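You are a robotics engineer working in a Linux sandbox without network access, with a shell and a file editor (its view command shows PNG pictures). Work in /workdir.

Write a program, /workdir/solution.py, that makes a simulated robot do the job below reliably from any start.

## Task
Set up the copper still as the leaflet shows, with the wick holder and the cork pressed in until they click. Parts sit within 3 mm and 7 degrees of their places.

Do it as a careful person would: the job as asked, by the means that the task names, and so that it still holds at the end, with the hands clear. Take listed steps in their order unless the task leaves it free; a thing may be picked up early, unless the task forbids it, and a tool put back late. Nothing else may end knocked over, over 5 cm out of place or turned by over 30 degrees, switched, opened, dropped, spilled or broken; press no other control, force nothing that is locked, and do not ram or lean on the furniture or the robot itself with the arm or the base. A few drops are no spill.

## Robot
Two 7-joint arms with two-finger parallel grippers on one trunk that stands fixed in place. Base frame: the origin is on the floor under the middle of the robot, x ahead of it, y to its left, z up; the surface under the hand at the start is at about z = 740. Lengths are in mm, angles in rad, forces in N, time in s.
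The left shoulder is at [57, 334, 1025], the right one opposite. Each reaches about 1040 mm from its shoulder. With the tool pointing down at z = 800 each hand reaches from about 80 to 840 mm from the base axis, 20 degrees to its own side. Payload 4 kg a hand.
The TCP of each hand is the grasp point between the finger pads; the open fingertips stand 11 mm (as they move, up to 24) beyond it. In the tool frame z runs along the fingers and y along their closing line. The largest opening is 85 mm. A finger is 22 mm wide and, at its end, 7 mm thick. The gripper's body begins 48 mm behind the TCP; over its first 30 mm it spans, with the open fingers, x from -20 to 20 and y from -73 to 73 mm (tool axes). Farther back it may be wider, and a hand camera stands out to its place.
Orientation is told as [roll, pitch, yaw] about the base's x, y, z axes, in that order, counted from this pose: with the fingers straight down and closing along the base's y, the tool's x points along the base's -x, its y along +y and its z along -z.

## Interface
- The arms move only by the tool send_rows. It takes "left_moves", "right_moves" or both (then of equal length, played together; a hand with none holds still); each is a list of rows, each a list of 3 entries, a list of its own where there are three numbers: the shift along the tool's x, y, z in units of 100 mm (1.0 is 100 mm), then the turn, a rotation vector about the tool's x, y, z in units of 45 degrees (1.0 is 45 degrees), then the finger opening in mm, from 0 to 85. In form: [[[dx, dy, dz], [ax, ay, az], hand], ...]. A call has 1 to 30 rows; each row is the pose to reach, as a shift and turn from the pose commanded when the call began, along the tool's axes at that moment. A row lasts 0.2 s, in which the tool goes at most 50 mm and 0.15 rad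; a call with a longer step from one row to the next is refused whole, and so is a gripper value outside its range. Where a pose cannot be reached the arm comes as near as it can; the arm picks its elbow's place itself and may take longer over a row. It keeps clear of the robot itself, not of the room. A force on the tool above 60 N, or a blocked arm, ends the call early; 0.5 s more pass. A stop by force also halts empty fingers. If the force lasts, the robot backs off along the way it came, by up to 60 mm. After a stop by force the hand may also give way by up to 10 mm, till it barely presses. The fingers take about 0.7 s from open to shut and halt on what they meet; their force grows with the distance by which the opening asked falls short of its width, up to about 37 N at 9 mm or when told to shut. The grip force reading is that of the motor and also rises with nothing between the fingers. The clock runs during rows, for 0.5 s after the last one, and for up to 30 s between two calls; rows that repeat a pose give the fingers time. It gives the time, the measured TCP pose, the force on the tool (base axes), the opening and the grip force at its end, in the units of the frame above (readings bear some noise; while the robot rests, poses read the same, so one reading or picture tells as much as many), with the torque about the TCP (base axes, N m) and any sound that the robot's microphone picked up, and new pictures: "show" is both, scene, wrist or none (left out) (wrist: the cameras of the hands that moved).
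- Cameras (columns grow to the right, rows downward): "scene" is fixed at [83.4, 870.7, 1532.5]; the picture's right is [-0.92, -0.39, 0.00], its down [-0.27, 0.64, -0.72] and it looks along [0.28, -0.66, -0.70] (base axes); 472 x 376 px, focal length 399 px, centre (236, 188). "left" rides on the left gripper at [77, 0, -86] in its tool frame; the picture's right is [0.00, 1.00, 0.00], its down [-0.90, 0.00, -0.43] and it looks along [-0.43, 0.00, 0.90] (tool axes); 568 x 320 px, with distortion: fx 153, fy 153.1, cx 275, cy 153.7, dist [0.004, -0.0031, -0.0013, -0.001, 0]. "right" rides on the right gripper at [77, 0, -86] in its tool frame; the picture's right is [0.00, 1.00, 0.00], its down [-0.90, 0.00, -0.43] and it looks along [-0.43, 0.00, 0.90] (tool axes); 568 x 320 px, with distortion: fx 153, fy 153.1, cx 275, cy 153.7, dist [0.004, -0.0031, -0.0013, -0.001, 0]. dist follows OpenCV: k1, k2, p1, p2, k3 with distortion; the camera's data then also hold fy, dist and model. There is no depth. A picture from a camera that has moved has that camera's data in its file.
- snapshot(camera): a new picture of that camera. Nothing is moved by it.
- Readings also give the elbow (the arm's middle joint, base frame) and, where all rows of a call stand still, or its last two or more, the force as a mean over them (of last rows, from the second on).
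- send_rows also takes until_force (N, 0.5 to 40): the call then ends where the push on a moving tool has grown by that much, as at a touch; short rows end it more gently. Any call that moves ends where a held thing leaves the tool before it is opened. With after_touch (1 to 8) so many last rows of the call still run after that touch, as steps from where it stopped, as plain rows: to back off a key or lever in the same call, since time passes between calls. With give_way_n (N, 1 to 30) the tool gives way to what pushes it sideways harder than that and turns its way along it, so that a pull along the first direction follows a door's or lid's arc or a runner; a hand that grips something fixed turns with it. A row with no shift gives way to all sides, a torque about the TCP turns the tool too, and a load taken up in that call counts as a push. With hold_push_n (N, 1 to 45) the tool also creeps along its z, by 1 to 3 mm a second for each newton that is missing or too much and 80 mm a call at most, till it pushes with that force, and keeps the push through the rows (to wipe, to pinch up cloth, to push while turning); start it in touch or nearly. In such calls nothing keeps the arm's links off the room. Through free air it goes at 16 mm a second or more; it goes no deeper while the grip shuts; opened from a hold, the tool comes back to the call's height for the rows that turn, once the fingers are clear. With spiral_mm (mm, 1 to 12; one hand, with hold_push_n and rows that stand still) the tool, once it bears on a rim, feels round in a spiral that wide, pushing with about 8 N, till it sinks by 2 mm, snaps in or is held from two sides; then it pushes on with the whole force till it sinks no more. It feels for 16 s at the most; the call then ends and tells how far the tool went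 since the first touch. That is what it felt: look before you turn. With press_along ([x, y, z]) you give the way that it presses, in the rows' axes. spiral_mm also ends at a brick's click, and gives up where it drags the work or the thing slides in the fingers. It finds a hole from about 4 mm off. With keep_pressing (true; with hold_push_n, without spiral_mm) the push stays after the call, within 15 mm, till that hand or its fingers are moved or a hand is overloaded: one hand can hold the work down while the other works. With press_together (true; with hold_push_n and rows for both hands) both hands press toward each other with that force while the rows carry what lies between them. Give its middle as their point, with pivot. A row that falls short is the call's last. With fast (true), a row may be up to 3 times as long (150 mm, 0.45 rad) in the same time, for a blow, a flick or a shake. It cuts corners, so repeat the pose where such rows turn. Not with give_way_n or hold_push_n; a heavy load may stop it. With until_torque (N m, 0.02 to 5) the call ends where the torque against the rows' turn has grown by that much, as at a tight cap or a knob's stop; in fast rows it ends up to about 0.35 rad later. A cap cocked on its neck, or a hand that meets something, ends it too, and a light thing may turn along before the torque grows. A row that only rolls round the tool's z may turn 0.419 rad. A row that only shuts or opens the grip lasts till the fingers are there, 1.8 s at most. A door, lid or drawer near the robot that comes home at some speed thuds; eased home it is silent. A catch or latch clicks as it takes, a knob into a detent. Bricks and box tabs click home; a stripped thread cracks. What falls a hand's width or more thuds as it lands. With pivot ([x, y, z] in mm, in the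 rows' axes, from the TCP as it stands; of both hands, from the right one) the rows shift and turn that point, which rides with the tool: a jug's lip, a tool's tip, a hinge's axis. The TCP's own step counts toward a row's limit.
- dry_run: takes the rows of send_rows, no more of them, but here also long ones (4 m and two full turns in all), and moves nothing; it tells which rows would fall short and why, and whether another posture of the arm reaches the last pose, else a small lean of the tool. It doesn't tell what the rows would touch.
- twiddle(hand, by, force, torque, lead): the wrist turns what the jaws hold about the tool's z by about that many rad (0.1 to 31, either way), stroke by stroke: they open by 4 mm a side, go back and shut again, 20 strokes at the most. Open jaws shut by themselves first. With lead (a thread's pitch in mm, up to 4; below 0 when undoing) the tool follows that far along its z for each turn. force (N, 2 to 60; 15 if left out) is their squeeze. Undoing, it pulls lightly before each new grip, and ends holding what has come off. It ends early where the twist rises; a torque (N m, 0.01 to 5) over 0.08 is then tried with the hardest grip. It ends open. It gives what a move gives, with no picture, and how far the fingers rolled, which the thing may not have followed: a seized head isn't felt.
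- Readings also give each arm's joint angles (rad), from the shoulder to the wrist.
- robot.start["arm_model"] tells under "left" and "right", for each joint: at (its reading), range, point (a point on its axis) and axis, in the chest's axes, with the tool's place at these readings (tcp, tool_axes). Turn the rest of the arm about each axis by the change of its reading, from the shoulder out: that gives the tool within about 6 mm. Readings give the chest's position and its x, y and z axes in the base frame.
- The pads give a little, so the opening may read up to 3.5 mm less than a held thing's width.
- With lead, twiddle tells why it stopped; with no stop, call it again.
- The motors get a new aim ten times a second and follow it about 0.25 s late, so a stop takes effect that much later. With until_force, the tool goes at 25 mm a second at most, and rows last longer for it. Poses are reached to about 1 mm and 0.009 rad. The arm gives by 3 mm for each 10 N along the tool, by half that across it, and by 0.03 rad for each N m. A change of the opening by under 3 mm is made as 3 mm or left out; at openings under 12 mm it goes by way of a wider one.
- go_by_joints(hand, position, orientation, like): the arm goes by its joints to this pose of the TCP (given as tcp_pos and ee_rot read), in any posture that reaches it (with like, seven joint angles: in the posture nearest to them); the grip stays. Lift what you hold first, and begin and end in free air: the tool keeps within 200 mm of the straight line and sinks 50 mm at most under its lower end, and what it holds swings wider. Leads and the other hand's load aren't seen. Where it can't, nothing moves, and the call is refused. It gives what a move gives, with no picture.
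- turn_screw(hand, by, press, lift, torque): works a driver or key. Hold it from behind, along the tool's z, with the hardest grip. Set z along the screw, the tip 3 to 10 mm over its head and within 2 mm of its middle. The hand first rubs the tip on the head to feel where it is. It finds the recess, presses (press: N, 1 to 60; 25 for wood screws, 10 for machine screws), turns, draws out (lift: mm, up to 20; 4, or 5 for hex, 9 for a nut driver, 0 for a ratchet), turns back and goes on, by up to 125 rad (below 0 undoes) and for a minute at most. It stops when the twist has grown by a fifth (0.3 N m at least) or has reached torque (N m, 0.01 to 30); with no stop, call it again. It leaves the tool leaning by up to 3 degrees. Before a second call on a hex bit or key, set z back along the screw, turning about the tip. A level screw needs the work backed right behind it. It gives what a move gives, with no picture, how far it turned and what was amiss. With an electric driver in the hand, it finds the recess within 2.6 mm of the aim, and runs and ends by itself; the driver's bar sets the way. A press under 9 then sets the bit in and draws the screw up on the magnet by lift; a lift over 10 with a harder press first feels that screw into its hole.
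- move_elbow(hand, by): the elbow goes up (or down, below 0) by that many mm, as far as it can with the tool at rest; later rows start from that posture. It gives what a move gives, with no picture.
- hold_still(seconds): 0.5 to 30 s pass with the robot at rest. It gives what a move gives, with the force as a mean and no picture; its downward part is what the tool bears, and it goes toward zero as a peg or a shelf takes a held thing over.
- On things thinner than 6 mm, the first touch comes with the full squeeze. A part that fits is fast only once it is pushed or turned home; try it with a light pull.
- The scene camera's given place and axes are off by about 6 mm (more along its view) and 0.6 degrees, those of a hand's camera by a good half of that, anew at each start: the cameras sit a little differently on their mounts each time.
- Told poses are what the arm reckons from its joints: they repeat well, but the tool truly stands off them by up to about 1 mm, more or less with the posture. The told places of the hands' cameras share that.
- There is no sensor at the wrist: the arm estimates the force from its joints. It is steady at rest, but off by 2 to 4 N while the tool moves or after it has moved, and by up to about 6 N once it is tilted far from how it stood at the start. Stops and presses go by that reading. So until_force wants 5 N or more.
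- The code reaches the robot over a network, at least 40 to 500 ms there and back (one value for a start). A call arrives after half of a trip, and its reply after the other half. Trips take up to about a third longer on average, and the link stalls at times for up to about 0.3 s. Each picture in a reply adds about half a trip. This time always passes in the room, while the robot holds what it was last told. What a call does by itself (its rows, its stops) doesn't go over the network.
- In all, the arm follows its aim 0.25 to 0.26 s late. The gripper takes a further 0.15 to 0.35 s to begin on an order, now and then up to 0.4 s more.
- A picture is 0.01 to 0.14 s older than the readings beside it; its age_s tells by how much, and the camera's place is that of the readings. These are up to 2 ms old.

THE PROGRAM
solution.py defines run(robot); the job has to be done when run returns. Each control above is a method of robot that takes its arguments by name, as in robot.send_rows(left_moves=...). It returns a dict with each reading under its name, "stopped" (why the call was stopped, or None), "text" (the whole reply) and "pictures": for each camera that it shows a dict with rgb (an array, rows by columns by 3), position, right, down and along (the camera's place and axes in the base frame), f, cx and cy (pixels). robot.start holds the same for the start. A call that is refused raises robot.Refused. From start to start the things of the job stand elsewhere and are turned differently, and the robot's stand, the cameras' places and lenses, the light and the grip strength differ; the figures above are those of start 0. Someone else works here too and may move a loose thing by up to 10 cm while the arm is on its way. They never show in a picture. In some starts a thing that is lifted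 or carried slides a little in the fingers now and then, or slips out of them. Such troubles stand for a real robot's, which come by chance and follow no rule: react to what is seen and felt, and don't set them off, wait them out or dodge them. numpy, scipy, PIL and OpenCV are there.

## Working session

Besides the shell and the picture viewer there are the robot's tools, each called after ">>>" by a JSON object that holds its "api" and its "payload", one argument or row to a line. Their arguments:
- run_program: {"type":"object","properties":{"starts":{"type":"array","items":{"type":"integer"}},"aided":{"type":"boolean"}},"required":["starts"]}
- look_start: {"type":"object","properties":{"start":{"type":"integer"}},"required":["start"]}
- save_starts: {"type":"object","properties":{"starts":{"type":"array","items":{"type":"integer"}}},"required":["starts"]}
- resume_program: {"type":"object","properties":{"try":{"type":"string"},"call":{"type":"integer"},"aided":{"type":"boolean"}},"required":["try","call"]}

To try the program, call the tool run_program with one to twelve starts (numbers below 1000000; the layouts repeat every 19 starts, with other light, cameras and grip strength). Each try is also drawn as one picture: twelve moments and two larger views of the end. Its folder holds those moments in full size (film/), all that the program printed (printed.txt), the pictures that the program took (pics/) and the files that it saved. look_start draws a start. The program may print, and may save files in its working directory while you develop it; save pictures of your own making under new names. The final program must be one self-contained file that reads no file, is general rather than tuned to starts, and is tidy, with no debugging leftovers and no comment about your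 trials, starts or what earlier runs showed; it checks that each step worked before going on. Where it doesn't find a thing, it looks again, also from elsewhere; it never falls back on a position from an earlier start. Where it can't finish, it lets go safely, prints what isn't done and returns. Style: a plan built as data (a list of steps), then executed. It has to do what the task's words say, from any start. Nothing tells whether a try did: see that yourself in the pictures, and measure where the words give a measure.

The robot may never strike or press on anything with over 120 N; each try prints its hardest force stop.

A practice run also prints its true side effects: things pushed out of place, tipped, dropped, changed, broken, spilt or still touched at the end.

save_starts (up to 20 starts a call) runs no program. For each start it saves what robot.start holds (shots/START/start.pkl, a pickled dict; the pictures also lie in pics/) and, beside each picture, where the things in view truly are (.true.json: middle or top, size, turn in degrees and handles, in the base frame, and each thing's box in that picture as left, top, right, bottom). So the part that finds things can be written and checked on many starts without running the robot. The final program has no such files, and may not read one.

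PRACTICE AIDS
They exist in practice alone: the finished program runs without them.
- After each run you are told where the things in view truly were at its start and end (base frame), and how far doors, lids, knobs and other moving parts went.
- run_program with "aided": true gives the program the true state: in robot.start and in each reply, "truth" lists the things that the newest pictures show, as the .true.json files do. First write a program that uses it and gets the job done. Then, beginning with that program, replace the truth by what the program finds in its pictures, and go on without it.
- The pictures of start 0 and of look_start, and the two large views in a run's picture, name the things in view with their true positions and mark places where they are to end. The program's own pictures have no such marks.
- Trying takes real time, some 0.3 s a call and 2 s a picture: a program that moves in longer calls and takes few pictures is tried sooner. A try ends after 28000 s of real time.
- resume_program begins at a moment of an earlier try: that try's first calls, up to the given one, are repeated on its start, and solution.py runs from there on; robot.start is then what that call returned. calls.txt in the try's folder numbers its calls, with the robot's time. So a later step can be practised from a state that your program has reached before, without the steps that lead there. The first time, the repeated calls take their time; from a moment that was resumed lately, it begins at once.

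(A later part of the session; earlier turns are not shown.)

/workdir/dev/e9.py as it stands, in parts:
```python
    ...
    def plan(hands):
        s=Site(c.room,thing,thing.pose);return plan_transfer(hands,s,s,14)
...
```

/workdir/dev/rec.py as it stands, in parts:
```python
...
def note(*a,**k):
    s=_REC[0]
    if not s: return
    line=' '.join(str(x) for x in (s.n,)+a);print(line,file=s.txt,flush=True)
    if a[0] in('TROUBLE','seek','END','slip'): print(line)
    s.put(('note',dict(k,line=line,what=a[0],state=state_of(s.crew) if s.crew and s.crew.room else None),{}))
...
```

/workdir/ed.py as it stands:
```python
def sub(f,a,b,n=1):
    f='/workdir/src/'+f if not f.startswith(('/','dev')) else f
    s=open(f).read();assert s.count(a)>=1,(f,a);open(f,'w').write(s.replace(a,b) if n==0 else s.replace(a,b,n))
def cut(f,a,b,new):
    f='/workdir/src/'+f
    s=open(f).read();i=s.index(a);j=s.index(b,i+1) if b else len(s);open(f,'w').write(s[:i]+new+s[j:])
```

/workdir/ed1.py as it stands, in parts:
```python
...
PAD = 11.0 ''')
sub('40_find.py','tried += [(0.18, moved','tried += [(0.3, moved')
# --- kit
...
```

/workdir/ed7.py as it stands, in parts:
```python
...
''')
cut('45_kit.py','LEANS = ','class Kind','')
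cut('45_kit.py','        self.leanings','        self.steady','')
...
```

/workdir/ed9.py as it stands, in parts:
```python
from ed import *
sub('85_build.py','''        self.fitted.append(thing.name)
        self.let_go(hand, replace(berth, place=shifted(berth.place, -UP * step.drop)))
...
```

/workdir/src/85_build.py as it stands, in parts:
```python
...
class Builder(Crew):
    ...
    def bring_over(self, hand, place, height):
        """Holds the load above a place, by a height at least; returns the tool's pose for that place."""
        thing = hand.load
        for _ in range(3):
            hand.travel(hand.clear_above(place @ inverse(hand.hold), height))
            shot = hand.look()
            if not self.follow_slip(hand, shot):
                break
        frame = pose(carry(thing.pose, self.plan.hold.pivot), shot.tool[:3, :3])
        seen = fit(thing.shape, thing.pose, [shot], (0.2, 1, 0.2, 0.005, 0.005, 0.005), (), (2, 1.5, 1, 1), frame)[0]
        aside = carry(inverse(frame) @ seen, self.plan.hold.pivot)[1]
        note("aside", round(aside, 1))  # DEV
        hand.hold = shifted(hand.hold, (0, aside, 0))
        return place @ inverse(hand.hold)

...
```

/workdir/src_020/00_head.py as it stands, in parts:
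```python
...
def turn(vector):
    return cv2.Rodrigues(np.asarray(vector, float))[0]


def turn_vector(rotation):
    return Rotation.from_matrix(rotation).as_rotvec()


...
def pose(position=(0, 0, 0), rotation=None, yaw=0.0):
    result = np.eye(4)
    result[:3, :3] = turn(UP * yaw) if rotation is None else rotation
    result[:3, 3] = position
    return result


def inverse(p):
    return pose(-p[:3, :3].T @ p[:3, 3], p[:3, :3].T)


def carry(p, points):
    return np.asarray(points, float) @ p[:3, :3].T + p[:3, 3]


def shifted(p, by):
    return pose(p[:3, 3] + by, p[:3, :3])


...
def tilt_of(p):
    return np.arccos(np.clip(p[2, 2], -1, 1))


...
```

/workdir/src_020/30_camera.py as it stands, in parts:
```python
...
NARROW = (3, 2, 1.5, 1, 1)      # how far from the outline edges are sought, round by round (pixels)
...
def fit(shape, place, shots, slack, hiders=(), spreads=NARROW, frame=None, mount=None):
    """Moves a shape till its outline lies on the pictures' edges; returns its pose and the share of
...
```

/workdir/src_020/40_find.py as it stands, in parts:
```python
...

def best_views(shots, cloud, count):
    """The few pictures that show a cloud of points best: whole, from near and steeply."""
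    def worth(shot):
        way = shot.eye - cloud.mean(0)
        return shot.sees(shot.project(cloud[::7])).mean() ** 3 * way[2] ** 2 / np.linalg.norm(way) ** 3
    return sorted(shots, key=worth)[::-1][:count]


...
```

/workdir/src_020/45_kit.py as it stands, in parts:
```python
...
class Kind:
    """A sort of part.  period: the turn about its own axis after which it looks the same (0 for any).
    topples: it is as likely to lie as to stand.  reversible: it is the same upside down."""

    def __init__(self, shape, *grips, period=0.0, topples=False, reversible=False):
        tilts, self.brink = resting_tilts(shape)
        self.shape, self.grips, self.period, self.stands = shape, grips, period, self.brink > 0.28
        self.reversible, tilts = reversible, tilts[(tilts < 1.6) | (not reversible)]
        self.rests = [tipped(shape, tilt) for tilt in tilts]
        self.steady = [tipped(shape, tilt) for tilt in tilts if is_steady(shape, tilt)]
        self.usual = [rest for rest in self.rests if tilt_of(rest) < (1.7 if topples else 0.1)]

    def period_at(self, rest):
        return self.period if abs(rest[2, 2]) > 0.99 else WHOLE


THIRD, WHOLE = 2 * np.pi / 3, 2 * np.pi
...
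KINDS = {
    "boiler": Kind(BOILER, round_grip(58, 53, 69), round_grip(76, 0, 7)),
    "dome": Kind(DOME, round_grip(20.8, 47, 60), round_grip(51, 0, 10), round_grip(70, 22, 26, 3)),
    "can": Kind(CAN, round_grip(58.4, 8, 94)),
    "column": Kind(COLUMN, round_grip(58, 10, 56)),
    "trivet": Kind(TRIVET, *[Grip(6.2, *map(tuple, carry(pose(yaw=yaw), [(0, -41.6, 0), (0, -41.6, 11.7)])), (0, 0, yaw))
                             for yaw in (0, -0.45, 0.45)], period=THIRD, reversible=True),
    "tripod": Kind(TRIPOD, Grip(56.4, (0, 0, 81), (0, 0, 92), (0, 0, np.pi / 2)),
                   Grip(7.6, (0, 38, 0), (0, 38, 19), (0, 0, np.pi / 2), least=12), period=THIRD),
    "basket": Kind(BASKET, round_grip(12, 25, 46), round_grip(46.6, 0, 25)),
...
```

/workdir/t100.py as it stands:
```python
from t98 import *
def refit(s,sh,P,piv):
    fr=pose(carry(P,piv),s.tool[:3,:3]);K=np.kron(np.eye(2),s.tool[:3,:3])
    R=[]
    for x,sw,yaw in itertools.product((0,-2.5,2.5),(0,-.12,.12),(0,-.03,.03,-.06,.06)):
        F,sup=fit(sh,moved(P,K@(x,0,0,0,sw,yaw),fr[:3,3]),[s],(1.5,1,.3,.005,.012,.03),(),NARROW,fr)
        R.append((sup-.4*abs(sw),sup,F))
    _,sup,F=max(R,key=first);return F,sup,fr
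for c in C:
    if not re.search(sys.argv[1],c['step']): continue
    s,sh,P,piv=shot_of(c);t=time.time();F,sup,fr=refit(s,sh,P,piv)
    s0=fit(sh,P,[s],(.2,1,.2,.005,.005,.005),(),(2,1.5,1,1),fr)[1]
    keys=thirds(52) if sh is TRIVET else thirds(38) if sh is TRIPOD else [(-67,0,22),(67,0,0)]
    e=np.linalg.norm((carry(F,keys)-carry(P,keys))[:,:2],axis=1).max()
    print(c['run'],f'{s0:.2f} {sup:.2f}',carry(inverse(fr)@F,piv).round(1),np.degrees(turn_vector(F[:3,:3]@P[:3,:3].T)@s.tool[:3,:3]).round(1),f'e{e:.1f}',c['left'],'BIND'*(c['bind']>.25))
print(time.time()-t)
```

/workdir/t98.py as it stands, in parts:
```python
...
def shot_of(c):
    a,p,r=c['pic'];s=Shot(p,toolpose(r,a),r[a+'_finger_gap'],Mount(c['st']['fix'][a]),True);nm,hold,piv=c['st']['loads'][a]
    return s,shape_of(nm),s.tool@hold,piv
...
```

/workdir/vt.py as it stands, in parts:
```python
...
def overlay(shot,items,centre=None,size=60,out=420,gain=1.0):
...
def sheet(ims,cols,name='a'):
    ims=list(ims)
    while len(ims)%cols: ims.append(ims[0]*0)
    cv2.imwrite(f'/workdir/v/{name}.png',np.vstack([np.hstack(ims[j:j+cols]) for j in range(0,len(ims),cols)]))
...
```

```bash
cd /workdir && export OMP_NUM_THREADS=1 OPENBLAS_NUM_THREADS=1; for p in trivet tripod pipe; do echo == $p; python3 t100.py $p 2>&1 | tail -45; done
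```

```text
== trivet
100 0.63 0.65 [-0.4  0.1  0.4] [-0.5  0.2 -0. ] e0.5 -0.2 
102 0.64 0.66 [-0.6 -0.2 -0.2] [-0.2 -0.1  0.6] e1.6 0.1 
105 0.55 0.61 [-1.4  0.2  0.2] [ 0.3  0.2 -1. ] e1.4 0.1 
106 0.59 0.59 [-0.1 -0.2  0.1] [-0.1 -0.1 -0.1] e0.3 -0.2 
108 0.33 0.63 [0.4 0.1 0.4] [-0.6  0.   3.5] e6.3 -1.5 BIND
110 0.34 0.55 [0.2 1.2 0. ] [0.2 0.  2.8] e4.6 -0.6 BIND
t98 0.62 0.62 [0.3 0.8 0.1] [ 0.1 -0.1  0.4] e1.1 0.0 
200 0.55 0.56 [ 0.3 -0.8  0.3] [ 0.5 -0.2  0.1] e1.0 0.1 
201 0.54 0.55 [-0.5  0.2  0.4] [-0.4 -0.1  0.7] e0.9 -0.2 
202 0.56 0.63 [-0.2  0.2 -0.1] [-0.  -0.  -1.8] e2.8 0.3 
203 0.45 0.67 [0.5 0.7 0.4] [-0.8 -6.7 -2.8] e4.7 8.5 BIND
203 0.30 0.47 [-4.1  0.4  0.1] [-0.2  0.3 -0. ] e3.9 15.2 
203 0.34 0.57 [-4.8  0.2  0.1] [-0.1 -6.9 -2.2] e8.4 2.8 
204 0.55 0.65 [-1.1  0.2  0.2] [ 0.3 -0.3 -2.2] e2.4 0.7 
205 0.62 0.62 [ 0.3  1.3 -0.1] [-0.1 -0.2 -0. ] e1.4 0.1 
206 0.55 0.64 [-1.6 -0.8  0.1] [ 0.1 -0.1 -1.7] e2.5 -0.2 
207 0.50 0.56 [ 1.9  0.9 -0. ] [-0.1  0.3 -0.7] e2.3 0.2 
300 0.54 0.55 [0.4 0.4 0.1] [ 0.2 -0.1  1.1] e1.5 0.2 
301 0.67 0.70 [-1.   0.2  0.1] [-0.3 -0.2  0.8] e1.1 0.1 
303 0.44 0.62 [-0.8 -0.3 -0.1] [ 0.  -0.2  1.8] e3.8 0.3 
304 0.62 0.64 [0.5 0.7 0.1] [-0.1  0.  -1.3] e1.9 0.0 
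308 0.64 0.68 [-0.1 -0.   0.1] [ 0.  -0.2 -1.7] e2.6 0.2 
310 0.41 0.48 [ 0.7  1.8 -0. ] [0.  0.1 1.4] e2.9 0.1 
311 0.58 0.60 [0.1 0.6 0.1] [0.3 0.1 1.1] e1.7 0.3 
312 0.31 0.55 [2.1 0.6 0.1] [-0.  -0.   1.4] e4.2 0.1 
313 0.61 0.63 [0.1 0.8 0.1] [0.2 0.1 1.2] e1.9 0.2 
314 0.61 0.67 [-1.6  0.4  0.1] [ 0.2  0.3 -0.3] e1.6 0.2 
315 0.41 0.57 [ 0.3 -0.   0.1] [-0.3 -0.1  2. ] e3.5 0.3 
380 0.60 0.60 [ 0.  -0.5  0.2] [-0.2  0.1 -0.7] e1.3 0.0 
381 0.58 0.63 [-1.4  0.5 -0. ] [ 0.   0.2 -1. ] e1.6 -0.2 
382 0.62 0.63 [ 0.7 -0.1  0.3] [0.4 0.2 0.8] e0.9 0.3 
383 0.47 0.59 [-2.7 -0.1  0.6] [-0.9  0.1  3.9] e3.7 4.9 BIND
384 0.52 0.53 [-0.5  0.1 -0.1] [-0.1 -0.1 -0.3] e0.5 -0.1 
385 0.50 0.52 [1.  0.7 0.2] [-0.1 -0.1 -0.2] e1.2 0.4 
386 0.60 0.60 [-0.2  0.2  0.2] [ 0.3 -0.   0.2] e0.5 0.1 
387 0.49 0.57 [-2.   1.   0.1] [ 0.5 -0.2 -1.6] e2.7 -4.3 
388 0.49 0.59 [ 0.3 -0.   0.2] [-0.2  0.1  1.9] e3.3 0.3 
398 0.34 0.60 [0.4 0.1 0.2] [ 0.4 -0.2 -2.8] e5.0 0.2 BIND
0.7185375690460205
== tripod
100 0.82 0.83 [ 0.9 -0.6  0.3] [ 0.  -0.2 -0.4] e1.1 0.2 
102 0.72 0.74 [ 1.1 -0.  -0.1] [ 0.1 -0.1  0.3] e1.2 -0.2 
105 0.52 0.52 [ 0.5 -0.7 -0.1] [ 0.  -0.3  0.4] e1.0 -0.1 
106 0.69 0.70 [ 0.8 -1.1  0. ] [ 0.1 -0.5 -0.3] e1.5 0.3 
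110 0.65 0.66 [ 0.1  0.1 -0.2] [-0.  -0.6  0.4] e1.1 -0.0 
t98 0.71 0.73 [ 0.5 -0.9 -0.3] [ 0.1 -0.3 -1. ] e1.3 0.3 
200 0.65 0.65 [ 0.4  1.  -0. ] [ 0.  -0.3  0.2] e1.1 -0.2 
201 0.60 0.63 [ 1.3 -1.2 -0. ] [ 0.1 -0.7 -0.3] e1.5 -0.0 
202 0.75 0.76 [ 0.  -0.5  0.1] [ 0.  -0.1 -0.1] e0.6 0.1 
204 0.74 0.75 [-0.   0.3 -0. ] [ 0.2 -0.7 -0.2] e1.2 -0.1 
205 0.72 0.74 [ 1.2 -0.3 -0. ] [-0.1 -0.4 -0.1] e0.6 0.1 
206 0.69 0.69 [ 0.4  0.2 -0.1] [ 0.2 -0.3 -0.4] e0.4 -0.1 
207 0.80 0.81 [ 0.3  1.  -0. ] [ 0.2 -0.6 -0.3] e1.2 0.1 
300 0.61 0.62 [ 0.4 -0.1 -0.1] [ 0.2 -0.5  0.2] e0.7 0.0 
301 0.78 0.78 [ 0.1 -0.5 -0.3] [ 0.1 -0.2  0.4] e1.0 -0.2 
303 0.69 0.80 [ 1.8 -1.4  0.4] [ 0.3 -0.2  0.2] e2.5 0.0 
304 0.72 0.72 [-0. -0. -0.] [ 0.1 -0.2 -0.3] e0.5 -0.3 
308 0.73 0.74 [ 0.8 -0.3  0.1] [-0.   0.3 -0.5] e1.5 -0.3 
310 0.43 0.70 [0.4 1.1 0.5] [ 0.1 -5.7  1.7] e9.1 10.7 
311 0.62 0.63 [ 1.2 -0.3 -0.2] [-0.1 -0.5  0.1] e0.5 0.1 
313 0.81 0.81 [-0.3 -1.3  0. ] [ 0.3 -0.2 -0.1] e1.8 -0.3 
314 0.69 0.69 [ 0.5 -0.9 -0.2] [ 0.  -0.2 -0.6] e1.4 0.1 
315 0.65 0.66 [ 0.6 -1.   0. ] [ 0.1 -0.3  0.3] e1.3 0.2 
380 0.67 0.68 [ 0.3 -0.1  0.1] [-0.  -0.5 -0.1] e0.5 0.2 
381 0.71 0.75 [-1.1 -1.4 -0. ] [-0.   0.4  0.2] e1.5 0.2 
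382 0.69 0.70 [-0.4 -1.1 -0.1] [ 0.  -0.4 -0.1] e1.6 0.2 
383 0.76 0.76 [0.6 0.  0. ] [-0.1 -0.2  0. ] e0.4 0.2 
384 0.69 0.70 [ 0.3 -0.9  0.1] [-0.1 -0.  -0.7] e1.5 -0.2 
385 0.70 0.71 [ 0.2 -0.2 -0.2] [ 0.1 -0.4  0.5] e0.9 -0.0 
386 0.82 0.82 [ 0.5  0.4 -0.1] [-0.1 -0.1  0.2] e0.7 -0.2 
387 0.59 0.61 [ 1.3 -0.  -0.4] [ 0.  -0.2  0.2] e1.1 0.0 
388 0.67 0.68 [ 0. -0. -0.] [ 0.2 -0.2 -0.3] e0.6 -0.1 
398 0.76 0.77 [ 0.5  1.  -0.5] [-0.  -0.4 -0.1] e1.1 0.0 
0.7150278091430664
== pipe
100 0.53 0.55 [-1.3 -0.1  0.1] [0.  0.5 1. ] e1.5 -0.4 BIND
102 0.66 0.67 [-0.1  0.2  0.1] [-0.  -0.1 -0.6] e1.0 -0.2 
106 0.69 0.73 [ 1.  -0.7 -0.1] [-0.1  0.   0.6] e1.6 0.2 
t98 0.68 0.70 [-0.1  0.4  0.1] [ 0.  -0.1  0.4] e0.7 -0.3 
200 0.54 0.71 [ 0.7 -0.9  0.1] [ 0.1 -0.4  2.7] e4.7 0.0 
201 0.68 0.70 [ 0.7 -0.4 -0.1] [-0.1  0.1  0.5] e1.1 -0.4 
202 0.61 0.65 [-0.3  0.1  0. ] [-0.   0.1 -1.1] e1.9 -0.3 
204 0.56 0.67 [-1.2  0.8 -0.2] [-0.1 -0.5  0.3] e2.0 -0.4 
205 0.66 0.67 [-0.2 -0.1  0. ] [ 0.1 -0.   1.1] e1.8 -0.1 
206 0.55 0.57 [-0.4 -0.6  0. ] [ 0.  -0.   0.4] e1.4 -0.1 
301 0.61 0.65 [ 0.8 -0.4 -0. ] [-0.  -0.2  0.5] e1.3 -0.2 
303 0.56 0.61 [ 0.5 -0.1  0.1] [ 0.  -0.2 -0.5] e0.8 -0.2 
308 0.37 0.55 [-2.  -0.6  0. ] [ 0.  -0.   2.9] e5.7 8.0 
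380 0.49 0.60 [-0.1 -1.3  0. ] [-0.1  0.1 -1.2] e2.6 -0.1 
381 0.61 0.70 [ 0.2 -0.8  0.1] [-0.1 -0.2 -1.1] e1.8 -0.1 
382 0.59 0.60 [-0.2  1.  -0. ] [ 0.  -0.1 -0.1] e1.2 -0.4 
383 0.53 0.62 [-1.1 -0.8  0. ] [ 0.1 -0.1 -0.1] e1.4 -0.0 
384 0.45 0.64 [-1.9  0.9  0. ] [-0.   0.3 -2.6] e5.1 0.0 
385 0.47 0.52 [-1.4 -0.1  0. ] [0.  0.2 1.9] e2.5 -0.5 
387 0.50 0.52 [ 0.5 -0.6 -0. ] [ 0.1 -0.3 -0.1] e0.8 0.0 
388 0.60 0.68 [-0.4  1.   0.1] [-0.  -0.3 -3.2] e6.2 -0.2 
398 0.43 0.66 [ 0.  -0.1  0. ] [ 0.1 -0.3  2.2] e3.2 -0.2 
0.733051061630249
```

```bash
cd /workdir && cat t101.py t99.py nv.py; grep -n -A14 "STEP pipe" runs/020_start388/notes.txt; grep -n -A14 "STEP pipe" runs/020_start384/notes.txt
```

```text
from t98 import *
def refit(s,sh,P,piv):
    fr=pose(carry(P,piv),s.tool[:3,:3]);K=np.kron(np.eye(2),s.tool[:3,:3])
    R=[]
    for x,sw in itertools.product((0,-2.5,2.5),(0,-.12,.12)):
        F,sup=fit(sh,moved(P,K@(x,0,0,0,sw,0),fr[:3,3]),[s],(1.5,1,.3,.005,.012,.005),(),NARROW,fr)
        R.append((sup-.4*abs(sw),sup,F))
    _,sup,F=max(R,key=first);return F,sup,fr
import collections;D=collections.defaultdict(list)
for c in C[int(sys.argv[1])::2]:
    if re.search('trivet|tripod|pipe',c['step']): continue
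    s,sh,P,piv=shot_of(c);t=time.time();F,sup,fr=refit(s,sh,P,piv)
    s0=fit(sh,P,[s],(.2,1,.2,.005,.005,.005),(),(2,1.5,1,1),fr)[1]
    e=np.linalg.norm((F-P)[:2,3]);D[c['step'].split()[-1]].append((e,sup,carry(inverse(fr)@F,piv)[0]))
    if sup-s0>.1 or e>2.5 or c['left']>(8 if 'wick' in c['step'] else 3):
        print(c['run'],c['step'],f'{s0:.2f} {sup:.2f}',carry(inverse(fr)@F,piv).round(1),np.degrees(turn_vector(F[:3,:3]@P[:3,:3].T)@s.tool[:3,:3]).round(1),f'e{e:.1f}',c['left'])
print({k:(np.median(v,0).round(1).tolist()) for k,v in D.items()})
from t98 import *
ims=[];low=[]
for c in C:
    if c['step']=='trivet' and c['run'] in sys.argv[1:] and c['run'] not in [x for x in low]:
        low.append(c['run']);s,sh,P,piv=shot_of(c);fr=pose(carry(P,piv),s.tool[:3,:3]);rng=np.random.default_rng(0)
        R=sorted((fit(sh,moved(P,np.kron(np.eye(2),s.tool[:3,:3])@(rng.normal(size=6)*(1.5,0,3,.03,.1,.03)),fr[:3,3]),[s],(1.5,.7,2,.03,.08,.02),(),(4,3,2,1.5,1,1),fr) for b in range(60)),key=lambda x:-x[1])
        for F,sup in R[:3]: print(c['run'],f'{sup:.2f}',carry(inverse(fr)@F,piv).round(1),np.degrees(turn_vector(F[:3,:3]@P[:3,:3].T)@s.tool[:3,:3]).round(1),end=' | ')
        print()
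        ims.append([overlay(s,[(sh,q)],carry(P,sh.middle),190,330) for q in(P,R[0][0])])
sheet([i[0] for i in ims]+[i[1] for i in ims],len(ims))
# python3 nv.py RUN regex [size] [from] [to] [raw]: sheet of the pictures that notes refer to
from vt import *
import re
def shape_of(n): return {'board':BOARD,'leaflet':LEAFLET,'leg rack':LEG_RACK,'pipe rack':PIPE_RACK}.get(n) or KINDS[n].shape
def notes(run):
    log=readlog(run);pics=[];out=[];n=0
    for name,k,r in log:
        if name=='note':
            out.append((n,k,pics[-3:]))
        else:
            n+=name!='start'
            for a,p in r.get('pictures',{}).items():
                if a!='scene': pics.append((a,p,r))
    return out,log
def mkshot(x,k):
    a,p,r=x;s=Shot(p,toolpose(r,a),r[a+'_finger_gap'],Mount(k['state']['fix'][a]));s.arm=a;return s
if __name__=='__main__':
    ims=[];a=sys.argv;size=float(a[3]) if len(a)>3 else 0;lo,hi=(int(a[4]),int(a[5])) if len(a)>5 else (0,9999)
    for run in a[1].split(','):
      N,log=notes(run)
      for n,k,pics in N:
        if lo<=n<=hi and re.search(a[2],k['line']) and 'show' in k:
            for x in pics[-k.get('shots',1):]:
                s=mkshot(x,k);items=[(shape_of(m),p) for m,p in k['show']];sh,p=items[0]
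                sz=size or np.clip(3.2*sh.reach*153/np.linalg.norm(s.eye-carry(p,sh.middle)),50,330)
                im=overlay(s,[] if len(a)>6 else items,carry(p,sh.middle),sz,300)
                cv2.putText(im,run[-2:]+' '+k['line'][:26],(2,12),0,.45,(255,255,255));ims.append(im)
    print(len(ims));sheet(ims[:24],min(6,len(ims)))
318:664 STEP pipe
319-669 sight board 0.82 [-1.8 -0.3  0.3] -0.3
320-669 sight dome 0.81 [ 0.2 -0.2  0.0] 0.0
321-669 parent dome [ 1.0 -0.2]
322-671 sight board 0.87 [ 0.6 -0.2  0.2] -0.1
323-671 sight coil 0.75 [-0.3 -1.1  0.0] 0.0
324-671 parent coil [0.0 0.4]
325-675 sight pipe 0.6 [ 0.9 -0.2  0.0] 0.0
326-675 plan  right [0.8 0.8 0.2] tilts [29.0 29.0] w 10 25 25
327-677 hover 0.66 [ 0.5 -0.6  0.2]
328-679 grip [-0.4  0.3  0.7] [ 0.4  0.2 -0.8] gap 0.4 [0.4 2.0 0.7]
329-679 gripped
330-681 hold  gap 0.4
331-683 hold  gap 0.4
332-683 aside -1.1
288:590 STEP pipe
289-595 sight board 0.84 [-1.0 -0.0 -0.3] 0.1
290-595 sight dome 0.74 [-0.5  1.2  0.0] 0.0
291-595 parent dome [-0.7  1.3]
292-597 sight board 0.88 [-0.4 -0.4  0.6] -0.1
293-597 sight coil 0.72 [-0.6  2.4  0.0] 0.0
294-597 parent coil [2.3 0.8]
295-601 sight pipe 0.63 [ 0.3 -0.1  0.0] 0.1
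296-601 plan  right [0.8 0.1 0.1] tilts [14.0 14.0] w 10 25 25
297-603 hover 0.62 [ 0.4 -0.0  0.1]
298-605 grip [-0.8  0.2 -0.2] [-0.8  0.3 -0.5] gap 0.4 [-0.1 -2.4 -0.1]
299-605 gripped
300-607 hold  gap 0.4
301-610 hold  gap 0.4
302-610 aside -0.6
```

```bash
cd /workdir && export OMP_NUM_THREADS=1 OPENBLAS_NUM_THREADS=1; grep -A22 "STEP pipe" runs/020_start388/notes.txt | tail -9; cat > t102.py <<'E'
import sys;A=sys.argv[1:];sys.argv=[sys.argv[0],'nothing']
from t100 import *
ims=[]
for c in C:
    if c['step']==A[0] and c['run'] in A[1:]:
        s,sh,P,piv=shot_of(c);F,sup,fr=refit(s,sh,P,piv);print(c['run'],piv,np.degrees(np.pi-tilt_of(s.tool)))
        ims.append([overlay(s,it,carry(P,sh.middle),260,480) for it in([(sh,P)],[(sh,F)])])
sheet([i[0] for i in ims]+[i[1] for i in ims],len(ims))
E
python3 t102.py pipe 388 384 200
```

```text
683 aside -1.1
685 insert err [-0.2 -0.0] left -0.2 [0.8 2.6 1.9] [-40.0  38.0  17.0] True
691 sight board 0.85 [0.3 0.4 0.2] 0.0
691 inspect 0.59 moved [-0.1 -0.0 -1.2] off [ 0.8 -0.2 -1.2] tilt 0.9
691 STEP cork
696 sight board 0.85 [1.0 0.1 0.2] 0.3
696 sight pipe 0.78 [-0.1 -0.3  0.0] 0.0
696 parent pipe [ 1.1 -0.3]
700 sight cork 0.82 [1.3 1.1 0.0] 0.0Traceback (most recent call last):
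  File "/workdir/t102.py", line 2, in <module>
    from t100 import *
  File "/workdir/t100.py", line 16, in <module>
    print(time.time()-t)
                      ^
NameError: name 't' is not defined
```

View /workdir/v/a.png

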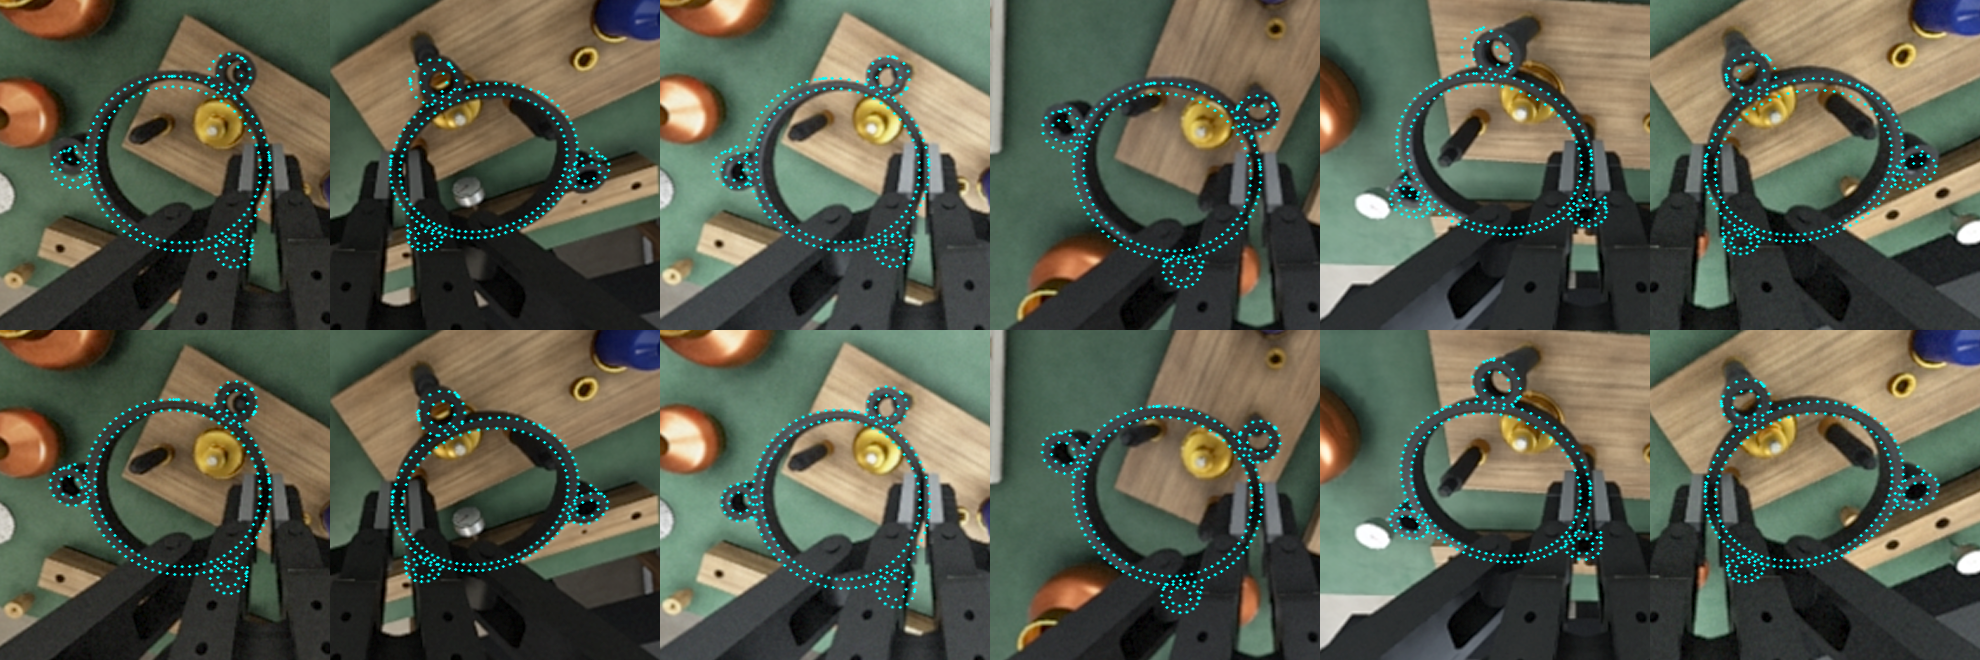

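```bash
cd /workdir && export OMP_NUM_THREADS=1 OPENBLAS_NUM_THREADS=1; sed -i '$d' t100.py; python3 t102.py pipe 388 384 200
```

```text
200 [-12.    0.   47.3] 17.420199708497165
384 [-12.68   0.    47.01] 14.38403358692492
388 [-14.41   0.    46.84] 28.879618051012333
```

View /workdir/v/a.png

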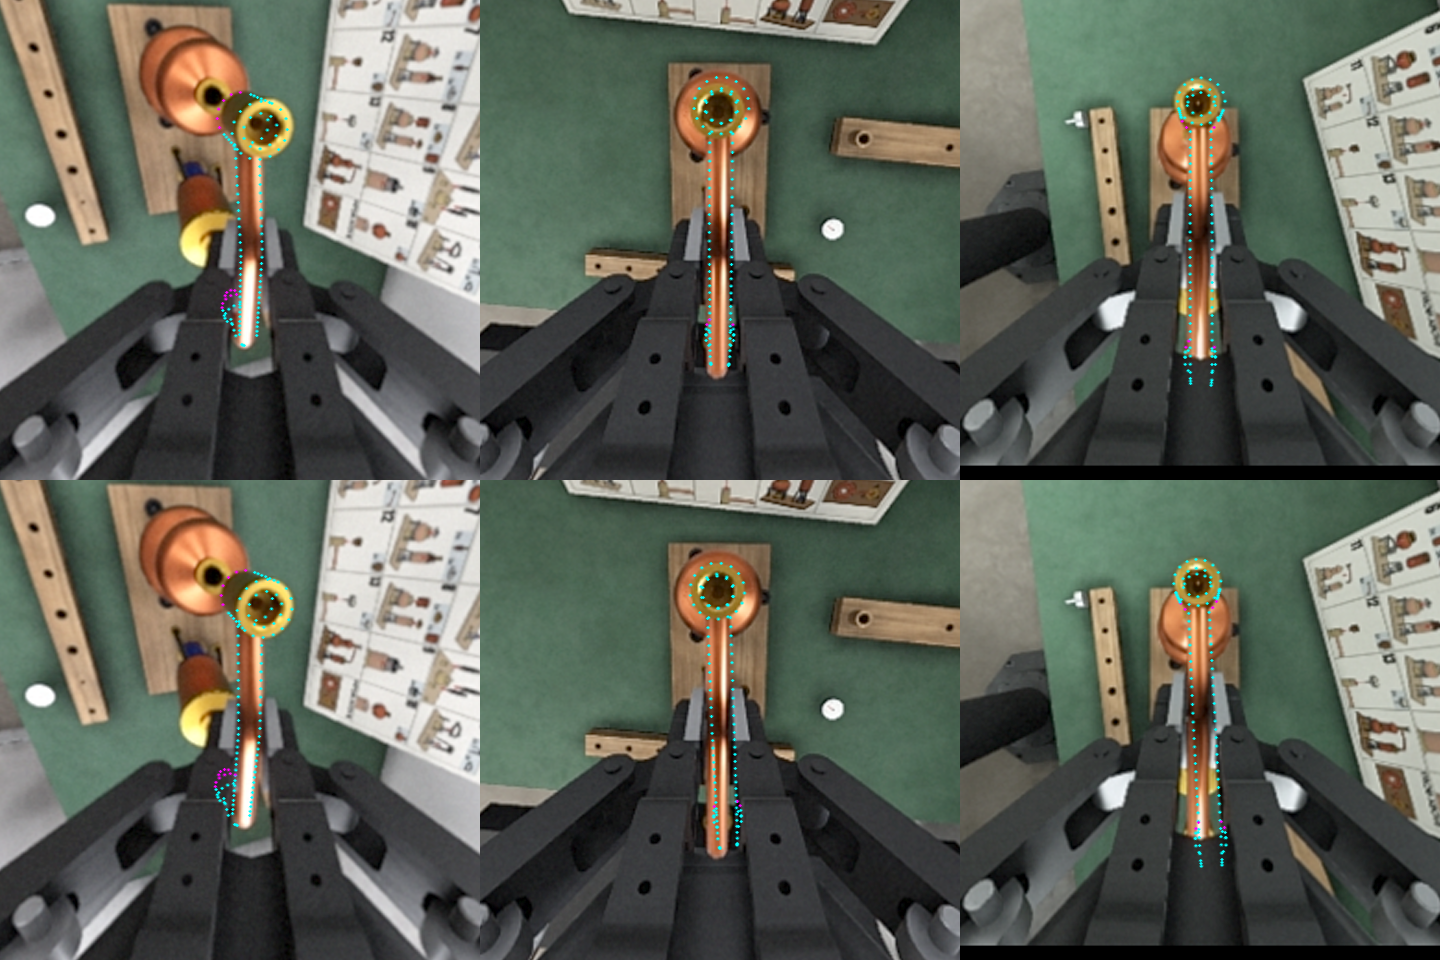

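```bash
cd /workdir && export OMP_NUM_THREADS=1 OPENBLAS_NUM_THREADS=1; cat > ed10.py <<'E'
from ed import *
sub('40_find.py','''def best_views(''','''def seat_in_fingers(shot, shape, place, pivot, wide):
    """The pose of a held shape, corrected by a picture.  The pads align a slim one but for how far they
    have yielded to one side; a wide one may also sit askew between them."""
    frame = pose(carry(place, pivot), shot.tool[:3, :3])
    if not wide:
        seen = fit(shape, place, [shot], (0.2, 1, 0.2, 0.005, 0.005, 0.005), (), (2, 1.5, 1, 1), frame)[0]
        return shifted(place, frame[:3, 1] * carry(inverse(frame) @ seen, pivot)[1])
    tried = []
    for x, swing, twist in itertools.product((0, -2.5, 2.5), (0, -0.12, 0.12), (0, -0.03, 0.03, -0.06, 0.06)):
        start = frame @ pose((x, 0, 0), turn((0, swing, twist))) @ inverse(frame) @ place
        seen, support = fit(shape, start, [shot], (1.5, 1, 0.3, 0.005, 0.012, 0.03), (), NARROW, frame)
        tried.append((support - 0.4 * abs(swing), seen))
    return max(tried, key=first)[1]


def best_views(''')
cut('85_build.py','        frame = pose(carry(thing.pose, self.plan.hold.pivot)','        return place @ inverse(hand.hold)','''        seen = seat_in_fingers(shot, thing.shape, thing.pose, self.plan.hold.pivot, KINDS[thing.name].wide)
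        note("aside", (carry(seen, self.plan.hold.pivot) - carry(thing.pose, self.plan.hold.pivot)) @ shot.tool[:3, :3], np.degrees(turn_vector(seen[:3, :3] @ thing.pose[:3, :3].T)) @ shot.tool[:3, :3], show=[(thing.name, seen)])  # DEV
        hand.hold = inverse(shot.tool) @ seen
''')
sub('45_kit.py','''    topples: it is as likely to lie as to stand.  reversible: it is the same upside down."""

    def __init__(self, shape, *grips, period=0.0, topples=False, reversible=False):''','''    topples: it is as likely to lie as to stand.  reversible: it is the same upside down.
    wide: its joints lie far out from where it is held."""

    def __init__(self, shape, *grips, period=0.0, topples=False, reversible=False, wide=False):''')
sub('45_kit.py','''self.shape, self.grips, self.period, self.stands = shape, grips, period, self.brink > 0.28''','''self.shape, self.grips, self.period, self.wide, self.stands = shape, grips, period, wide, self.brink > 0.28''')
sub('45_kit.py','period=THIRD, reversible=True)','period=THIRD, reversible=True, wide=True)')
sub('45_kit.py','least=12), period=THIRD)','least=12), period=THIRD, wide=True)')
E
python3 ed10.py; cat t24.py; cat src/75_grasp.py
```

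```text
# dry run of motion on the fake robot (no vision)
from t20 import *
import vt,fake,t20
G=Builder.carry_out.__globals__
G['fit']=lambda shape,place,*a,**k:(place,.7);G['fit_widely']=lambda shape,place,*a,**k:(place,.7);G['home_in']=lambda kind,place,*a,**k:(.7,place);G['slip_of']=lambda *a:None;G['gone_from']=lambda *a:False
G['Shot']=lambda pic,tool,gap,mount,h:type('S',(),{'tool':tool})
def settle(kind,P):
    sh=kind.shape;c=carry(P,sh.centre)
    if any(abs(r[2,:3]-P[2,:3]).max()<.02 for r in kind.rests) or not kind.period and any(abs(tilt_of(r)-tilt_of(P))<.02 for r in kind.rests): return P
    if kind.period: 
        if tilt_of(P)<kind.brink: r=kind.rests[0]
        else: r=min(kind.rests[1:],key=lambda r:abs(tilt_of(r)-tilt_of(P)))
    else:
        t=tilt_of(P);h=lambda t:carry(tipped(sh,t),sh.centre)[2];d=.02 if h(t+.02)<h(t) else -.02
        while h(t+d)<h(t): t+=d
        r=min(kind.rests,key=lambda r:abs(tilt_of(r)-t))
    Q=pose(yaw=np.arctan2(P[1,2],P[0,2])-np.arctan2(r[1,2],r[0,2]))@r
    return shifted(Q,np.r_[(c-carry(Q,sh.centre))[:2],TABLE])
G['lie_of']=lambda kind,places,*a:(.7,settle(kind,places[0]))
def nt(*a,**k):
    if a[0]=='STEP': nt.s=a[1]
    if a[0]=='plan': nt.log.append(f"{a[1]}[{a[3].sum():.1f} {a[5][0]:.0f}/{a[5][1]:.0f} w{a[7]:.0f}]")
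    if a[0]=='plan' and nt.loud and (a[1] and nt.s!='wick holder' or nt.s=='coil' or a[3].sum()>6): print('  ',nt.s,nt.log[-1])
    if a[0]=='TROUBLE':
        import traceback;e=a[1];nt.n+=1;nt.log.append(str(e))
        if nt.loud: print('  ',nt.s,*a[1:],[(x.name,x.lineno) for x in traceback.extract_tb(e.__traceback__)][2:] if isinstance(e,Exception) else '')
    if nt.n>2: raise KeyError
nt.loud=True;nt.log=[]
G['note']=nt
G['said']=lambda r:''
def prep(k):
    f,c=setup(k);c.__class__=Builder;c.plan=None;c.relayed=set();c.shaken=[];nt.n=0
    f.r['left_force']=f.r['right_force']=[0,0,0];f.r['stopped']=None;f.r['left_torque']=f.r['right_torque']=[0,0,0]
    for h in c.hands: h.settle_elbow(h.home)
    def pick(thing,plan): f.width=plan.hold.width;Builder.pick(c,thing,plan)
    def lower(hand,tool,depth,enough,bearable,beyond=5): hand.feel_to(tool,5,9);c.link.clicks+=k%2;return 0
    def press(hand,thing): Builder.press(c,hand,thing);c.link.clicks+=1
    c.pick=pick;c.lower=lower;c.press=press
    return f,c
if __name__=='__main__':
  for k in map(int,sys.argv[1:]):
    f,c=prep(k);t=time.time()
    try:
        for st in PLAN: c.carry_out(st)
        c.withdraw()
    except (Trouble,KeyError) as e: print('  ',st.part,'FAILED',[h.aim[:3,3].round() for h in c.hands])
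    print(k,f.n,'calls',round(f.t),'sim s',round(time.time()-t),'cpu','elbow',getattr(f,'elb',0),flush=True)


# ---------------------------------------------------------------- choosing how to take a part

@dataclass(eq=False)
class Hold:
    """One way of having a part in the fingers: the tool's pose in the part's frame, the part's width,
    and the middle and the length of the line along which the pads touch it."""
    cost: float
    shape: Shape
    tool: np.ndarray
    width: float
    pivot: np.ndarray
    contact: float

    @cached_property
    def clean(self):
        """Whether nothing but the pads touches the part."""
        boxes = np.vstack([finger_boxes(self.width + 3), HAND_BOXES])
        return box_clearance(boxes, carry(inverse(self.tool), self.shape.points)) > 1

    def heft(self, place):
        """What it costs that the part's weight, which goes by its surface, tries to swing it between the pads."""
        lever = np.cross(self.shape.centre - self.pivot, place[2, :3]) @ self.tool[:3, 1]
        return (len(self.shape.points) * lever / self.contact / 4600) ** 2


@dataclass
class Berth:
    """Where a part is while it is taken or let go of, and how wide the fingers open there."""
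    cost: float
    place: np.ndarray
    opening: float


@dataclass
class Transfer:
    """Which hand takes a part how, where from and where to."""
    cost: float
    hand: Hand
    hold: Hold
    start: Berth
    end: Berth


def family_of(shape, grip, axes):
    """The holds with these tool axes in which the pads get enough of a grip's line, the best first."""
    line, family = np.linspace(grip.start, grip.end, 60), []
    line, span = line[np.argsort(line @ axes[:, 2])], np.linalg.norm(line[-1] - line[0])
    sideways = (line[-1] - line[0]) @ axes[:, 2] < span / 2
    step, along = 1.5 if span < 14 else 3.0, (line - line[0]) @ axes[:, 0] * sideways
    offsets = np.array(list(itertools.product(np.arange(along.min() - 12, along.max() + 13, step), (0,),
                                              np.arange(-3, 9 + min(span, 20), step))))
    x, _, z = np.moveaxis((line - line[0]) @ axes - offsets[:, None], -1, 0)
    touches = (np.abs(x) < PAD - 1) & (z < -1) & (z > -30)
    contacts = touches.mean(1) * span
    for i in np.flatnonzero(contacts > grip.least):
        aside, deep = x[i, touches[i]].mean(), -z[i, touches[i]].mean()
        cost = grip.doubt + 10 / contacts[i] + (aside / 8) ** 2 + 2 / deep + deep / 60
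        tool = pose(line[0] + axes @ (offsets[i] - UP * fingertip(grip.width)), axes)
        family.append(Hold(cost, shape, tool, grip.width, line[touches[i]].mean(0), contacts[i]))
    return sorted(family, key=lambda hold: hold.cost)


@lru_cache(maxsize=None)
def holds_of(kind):
    """The ways of holding a part, in families that have the tool turned alike."""
    families = [family_of(kind.shape, grip, turn(grip.turned) @ tool_axes(flip, lean)) for grip in kind.grips
                for flip in ((0, np.pi) if kind.period or not grip.leans else (0,))
                for lean in (np.arange(-12, 13) / 4 if grip.leans else (0,))]
    return [family for family in families if family]


def spins_of(kind, place):
    """The poses that a part at this place has when it is turned into itself."""
    if kind.period:
        return [place @ pose(yaw=yaw) for yaw in np.arange(0, WHOLE - 0.1, kind.period)]
    level, count = (np.arctan2(place[2, 1], place[2, 0]), 96) if tilt_of(place) > 0.1 else (-yaw_of(place), 36)
    return [place @ pose(yaw=level + yaw) for yaw in np.arange(count) * WHOLE / count]


@lru_cache(maxsize=None)
def hand_skin(width, opening):
    """Points on the open fingers; and on the whole hand, with the fingertips as they close to a width."""
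    fingers = np.vstack([skin(*box, 4.0) for box in finger_boxes(opening)[[0, 1, 5, 6]]])
    coarse = np.vstack([finger_boxes(opening)[[2, 3, 4, 7, 8, 9]], HAND_BOXES]) + [[-3], [3]]
    others = [skin(*box, 4.0) for box in finger_boxes(width)[::5]] + [skin(*box, 12.0) for box in coarse]
    return len(fingers), np.vstack([fingers, *others]).T.astype(np.float32)


class Site:
    """A place where a part is to be taken or left, straight from above.  It keeps how high
    the hand has to stay round it, for several clearances."""
    CLEARANCES, DREADS = (1.5, 3, 5, 8), (np.inf, 4.0, 1.0, 0.3, 0.0)
    SPAN = 330

    def __init__(self, room, thing, place, rise=50.0):
        self.kind, self.rise = KINDS[thing.name], rise
        self.places = np.array(spins_of(self.kind, place))
        self.corner = np.r_[place[:2, 3] - self.SPAN - 0.5, 0]
        others = self.relief(np.vstack([body.points + UP * 2 * body.margin for body in room.bodies([thing])]), 13)
        self.heights = np.stack([cv2.dilate(others, disc(c)).ravel() + c / 2.5 for c in self.CLEARANCES])
        self.own = cv2.dilate(self.relief(carry(place, thing.shape.points), 5), disc(1)).ravel()
        self.turns, self.strain, self.berth = map(lru_cache(maxsize=None), (self.turns, self.strain, self.berth))

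    def relief(self, points, gap):
        """The greatest height of the points over each square millimetre, with narrow gaps closed."""
        heights = np.full((2 * self.SPAN,) * 2, TABLE, np.float32)
        cells = (points - self.corner)[:, :2].astype(int)
        within = ((cells >= 0) & (cells < 2 * self.SPAN)).all(1)
        np.maximum.at(heights, tuple(cells[within].T), points[within, 2].astype(np.float32))
        return cv2.morphologyEx(heights, cv2.MORPH_CLOSE, np.ones((gap, gap)))

    def crowding(self, tool, width, opening):
        """What it costs that the hand comes near to things."""
        fingers, points = hand_skin(width, opening)
        x, y, z = np.float32(tool[:3, :3]) @ points + np.float32(tool[:3, 3] - self.corner)[:, None]
        cells = x.astype(int) * 2 * self.SPAN + y.astype(int)
        if (z[:fingers] < self.own.take(cells[:fingers])).any():
            return np.inf
        return self.DREADS[(z > self.heights.take(cells, axis=1, mode="clip")).all(1).sum()]

    def turns(self, hand, lead):
        """The part's spins that suit a family of holds, the likeliest first, with what their slants cost."""
        tools = self.places @ lead.tool
        outward = unit((tools[0, :3, 3] - hand.chain.shoulder) * (1, 1, 0))
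        tilts, rolls = np.arccos(np.clip(-tools[:, 2, 2], -1, 1)), np.abs(tools[:, 2, 1])
        costs = 0.7 * tilts ** 2 + 0.1 * (1 - tools[:, :3, 0] @ outward) + 5 * rolls ** 2
        return [(costs[i], i) for i in np.argsort(costs) if tilts[i] < 1.65 and (rolls[i] < 0.55 or len(tools) == 1)]

    def strain(self, hand, lead, spin):
        """What the arm's posture costs for a family of holds, down there and above."""
        tools = [shifted(self.places[spin] @ lead.tool, UP * up) for up in (self.rise, 0)]
        if not hand.chain.in_reach(tools[0]) or hand.clearance(tools[0], HAND_BOXES) < ROOMY + 2:
            return np.inf
        postures = [hand.chain.posture(tool) for tool in tools]
        for margin, cost in ((25, 0.0), (8, 2.5)):
            ease = min(hand.ease(joints, margin) for joints in postures)
            if ease > 0:
                return cost + 2 * max(0, 0.55 - ease) if ease > LEEWAY else np.inf
        return np.inf

    def berth(self, hand, lead, hold):
        """The best way for a hand to be here with a hold, or None."""
        best, limit = None, 8.0
        tips = carry(hold.tool, corners(finger_boxes(hold.width)[::5]).reshape(-1, 3))
        lowest = (self.places[:, 2, :3] @ tips.T).min(1) + self.places[:, 2, 3]
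        for slant, spin in self.turns(hand, lead):
            if slant >= limit:
                break
            place = self.places[spin]
            base = slant + self.strain(hand, lead, spin) + hold.heft(place) if lowest[spin] > TABLE + 0.6 else np.inf
            for extra, pinch in ((6, 1.2), (10, 0.3), (15, 0.0)):
                if base + pinch < limit:
                    opening = min(max(hold.width + extra, 14), 85)
                    cost = base + pinch + self.crowding(place @ hold.tool, hold.width, opening)
                    if cost < limit:
                        best, limit = Berth(cost, place, opening), cost - 0.03
        return best


def plan_transfer(hands, here, there, limit, backward=False):
    """The best way under the limit for one of the hands to bring a part from one site to another, or None.
    backward: the second site is the likelier one to rule a hold out."""
    best, options = None, []
    for family, hand in itertools.product(holds_of(here.kind), hands):
        turns = [site.turns(hand, family[0]) for site in (here, there)]
        if all(turns):
            whim = hand.failures // 2 * (1 + np.sin(1e3 * family[0].cost * hand.failures))      # after failures, try otherwise
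            options.append((family[0].cost + turns[0][0][0] + turns[1][0][0] + whim, family, hand))
    for least, family, hand in sorted(options, key=first):
        sites, lead = (there, here) if backward else (here, there), family[0]
        if least >= limit or not all(any(site.strain(hand, lead, spin) < np.inf for _, spin in site.turns(hand, lead))
                                     for site in sites):
            continue
        for hold in family:
            cost, berths = least + hold.cost - lead.cost, []
            for site in sites:
                berth = cost < limit and hold.clean and site.berth(hand, lead, hold)
                cost += berth.cost - site.turns(hand, lead)[0][0] if berth else np.inf
                berths.append(berth)
            if cost < limit:
                best, limit = Transfer(cost, hand, hold, *berths[::-1 if backward else 1]), 0.93 * cost
    return best


def free_spots(room, thing):
    """Open places on the table, those that are roomy and near to the thing first."""
    others = np.vstack([body.points[::3, :2] for body in room.bodies([thing])])
    low, high = np.sort(room.table, axis=0)[1:3] + np.outer((1, -1), (45, 70)) + np.outer((1, -1), (1, 1)) * thing.shape.reach
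    grid = np.stack(np.meshgrid(*[np.arange(a, b, 25) for a, b in zip(low, high)]), -1).reshape(-1, 2)
    free = cKDTree(others).query(grid)[0] - thing.shape.reach
    worth = (np.minimum(free, 110) - np.linalg.norm(grid - thing.middle[:2], axis=1) / 8
             - np.maximum(np.linalg.norm(np.abs(grid) - (57, 250), axis=1) - 520, 0))
    spots = []
    for i in np.argsort(-worth):
        if free[i] > 20 and len(spots) < 6 and all(np.linalg.norm(grid[i] - spot) > 90 for spot in spots):
            spots.append(grid[i])
    return spots


def stops_at(room, thing, spot, rest):
    """The sites on a spot of the table where a thing rests so, turned this way and that."""
    for yaw in np.arange(0, max(KINDS[thing.name].period_at(rest), 0.1), np.pi / 3):
        place = pose(yaw=yaw) @ rest
        yield Site(room, thing, shifted(place, (*(spot - carry(place, thing.shape.middle)[:2]), TABLE)))


def plan_tipping(hands, thing, here, tilts, limit):
    """The best way to set a thing down in the open at the first of these tilts that can be had, or None."""
    best, room = None, hands[0].room
    for tilt in tilts:
        for spot in free_spots(room, thing)[:4]:
            for stop in stops_at(room, thing, spot, tipped(thing.shape, tilt)):
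                best = plan_transfer(hands, here, stop, 0.9 * best.cost if best else limit) or best
        if best:
            break
    return best


def plan_relay(hands, thing, here, there, limit):
    """The best way to set a thing down in the open so that it can be brought on from there, or None.
    With no site to bring it to, it is to be stood up on the spot."""
    best, room = None, hands[0].room
    like_now = sorted(here.kind.steady, key=lambda rest: abs(tilt_of(rest) - min(tilt_of(thing.pose), np.pi / 2)))
    for rest, spot in itertools.product(like_now, free_spots(room, thing)):
        goal = there or next(stops_at(room, thing, spot, np.eye(4)))
        for stop in stops_at(room, thing, spot, rest):
            relay = plan_transfer(hands, here, stop, limit - 1.5)
            onward = relay and plan_transfer(hands, stop, goal, limit - relay.cost, backward=True)
            if onward:
                best, limit = relay, 0.9 * (relay.cost + onward.cost)
                best.total = relay.cost + onward.cost  # DEV
        if best:
            return best
    return None


def plan_handover(hands, thing, here, there, limit):
    """The best way to hold a thing upright in the air, clear of the board, for the other hand to bring it on."""
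    best, room = None, hands[0].room
    spots = itertools.product((360, 440, 520), (-150, 0, 150))
    for spot in sorted(spots, key=lambda spot: -np.linalg.norm(room.things["board"].middle[:2] - spot)):
        for yaw in np.arange(4) * np.pi / 2:
            meeting = Site(room, thing, pose((*spot, TABLE + 220), yaw=yaw))
            meeting.own[:] = TABLE      # a finger may be under the thing, as it leaves backward
            offer = plan_transfer(hands, here, meeting, limit - 1.5, backward=True)
            onward = offer and plan_transfer([offer.hand.other], meeting, there, limit - offer.cost)
            if onward and np.linalg.norm(offer.hold.pivot - onward.hold.pivot) > 45:
                best, limit = offer, 0.9 * (offer.cost + onward.cost)
        if best:
            return best
    return None
```

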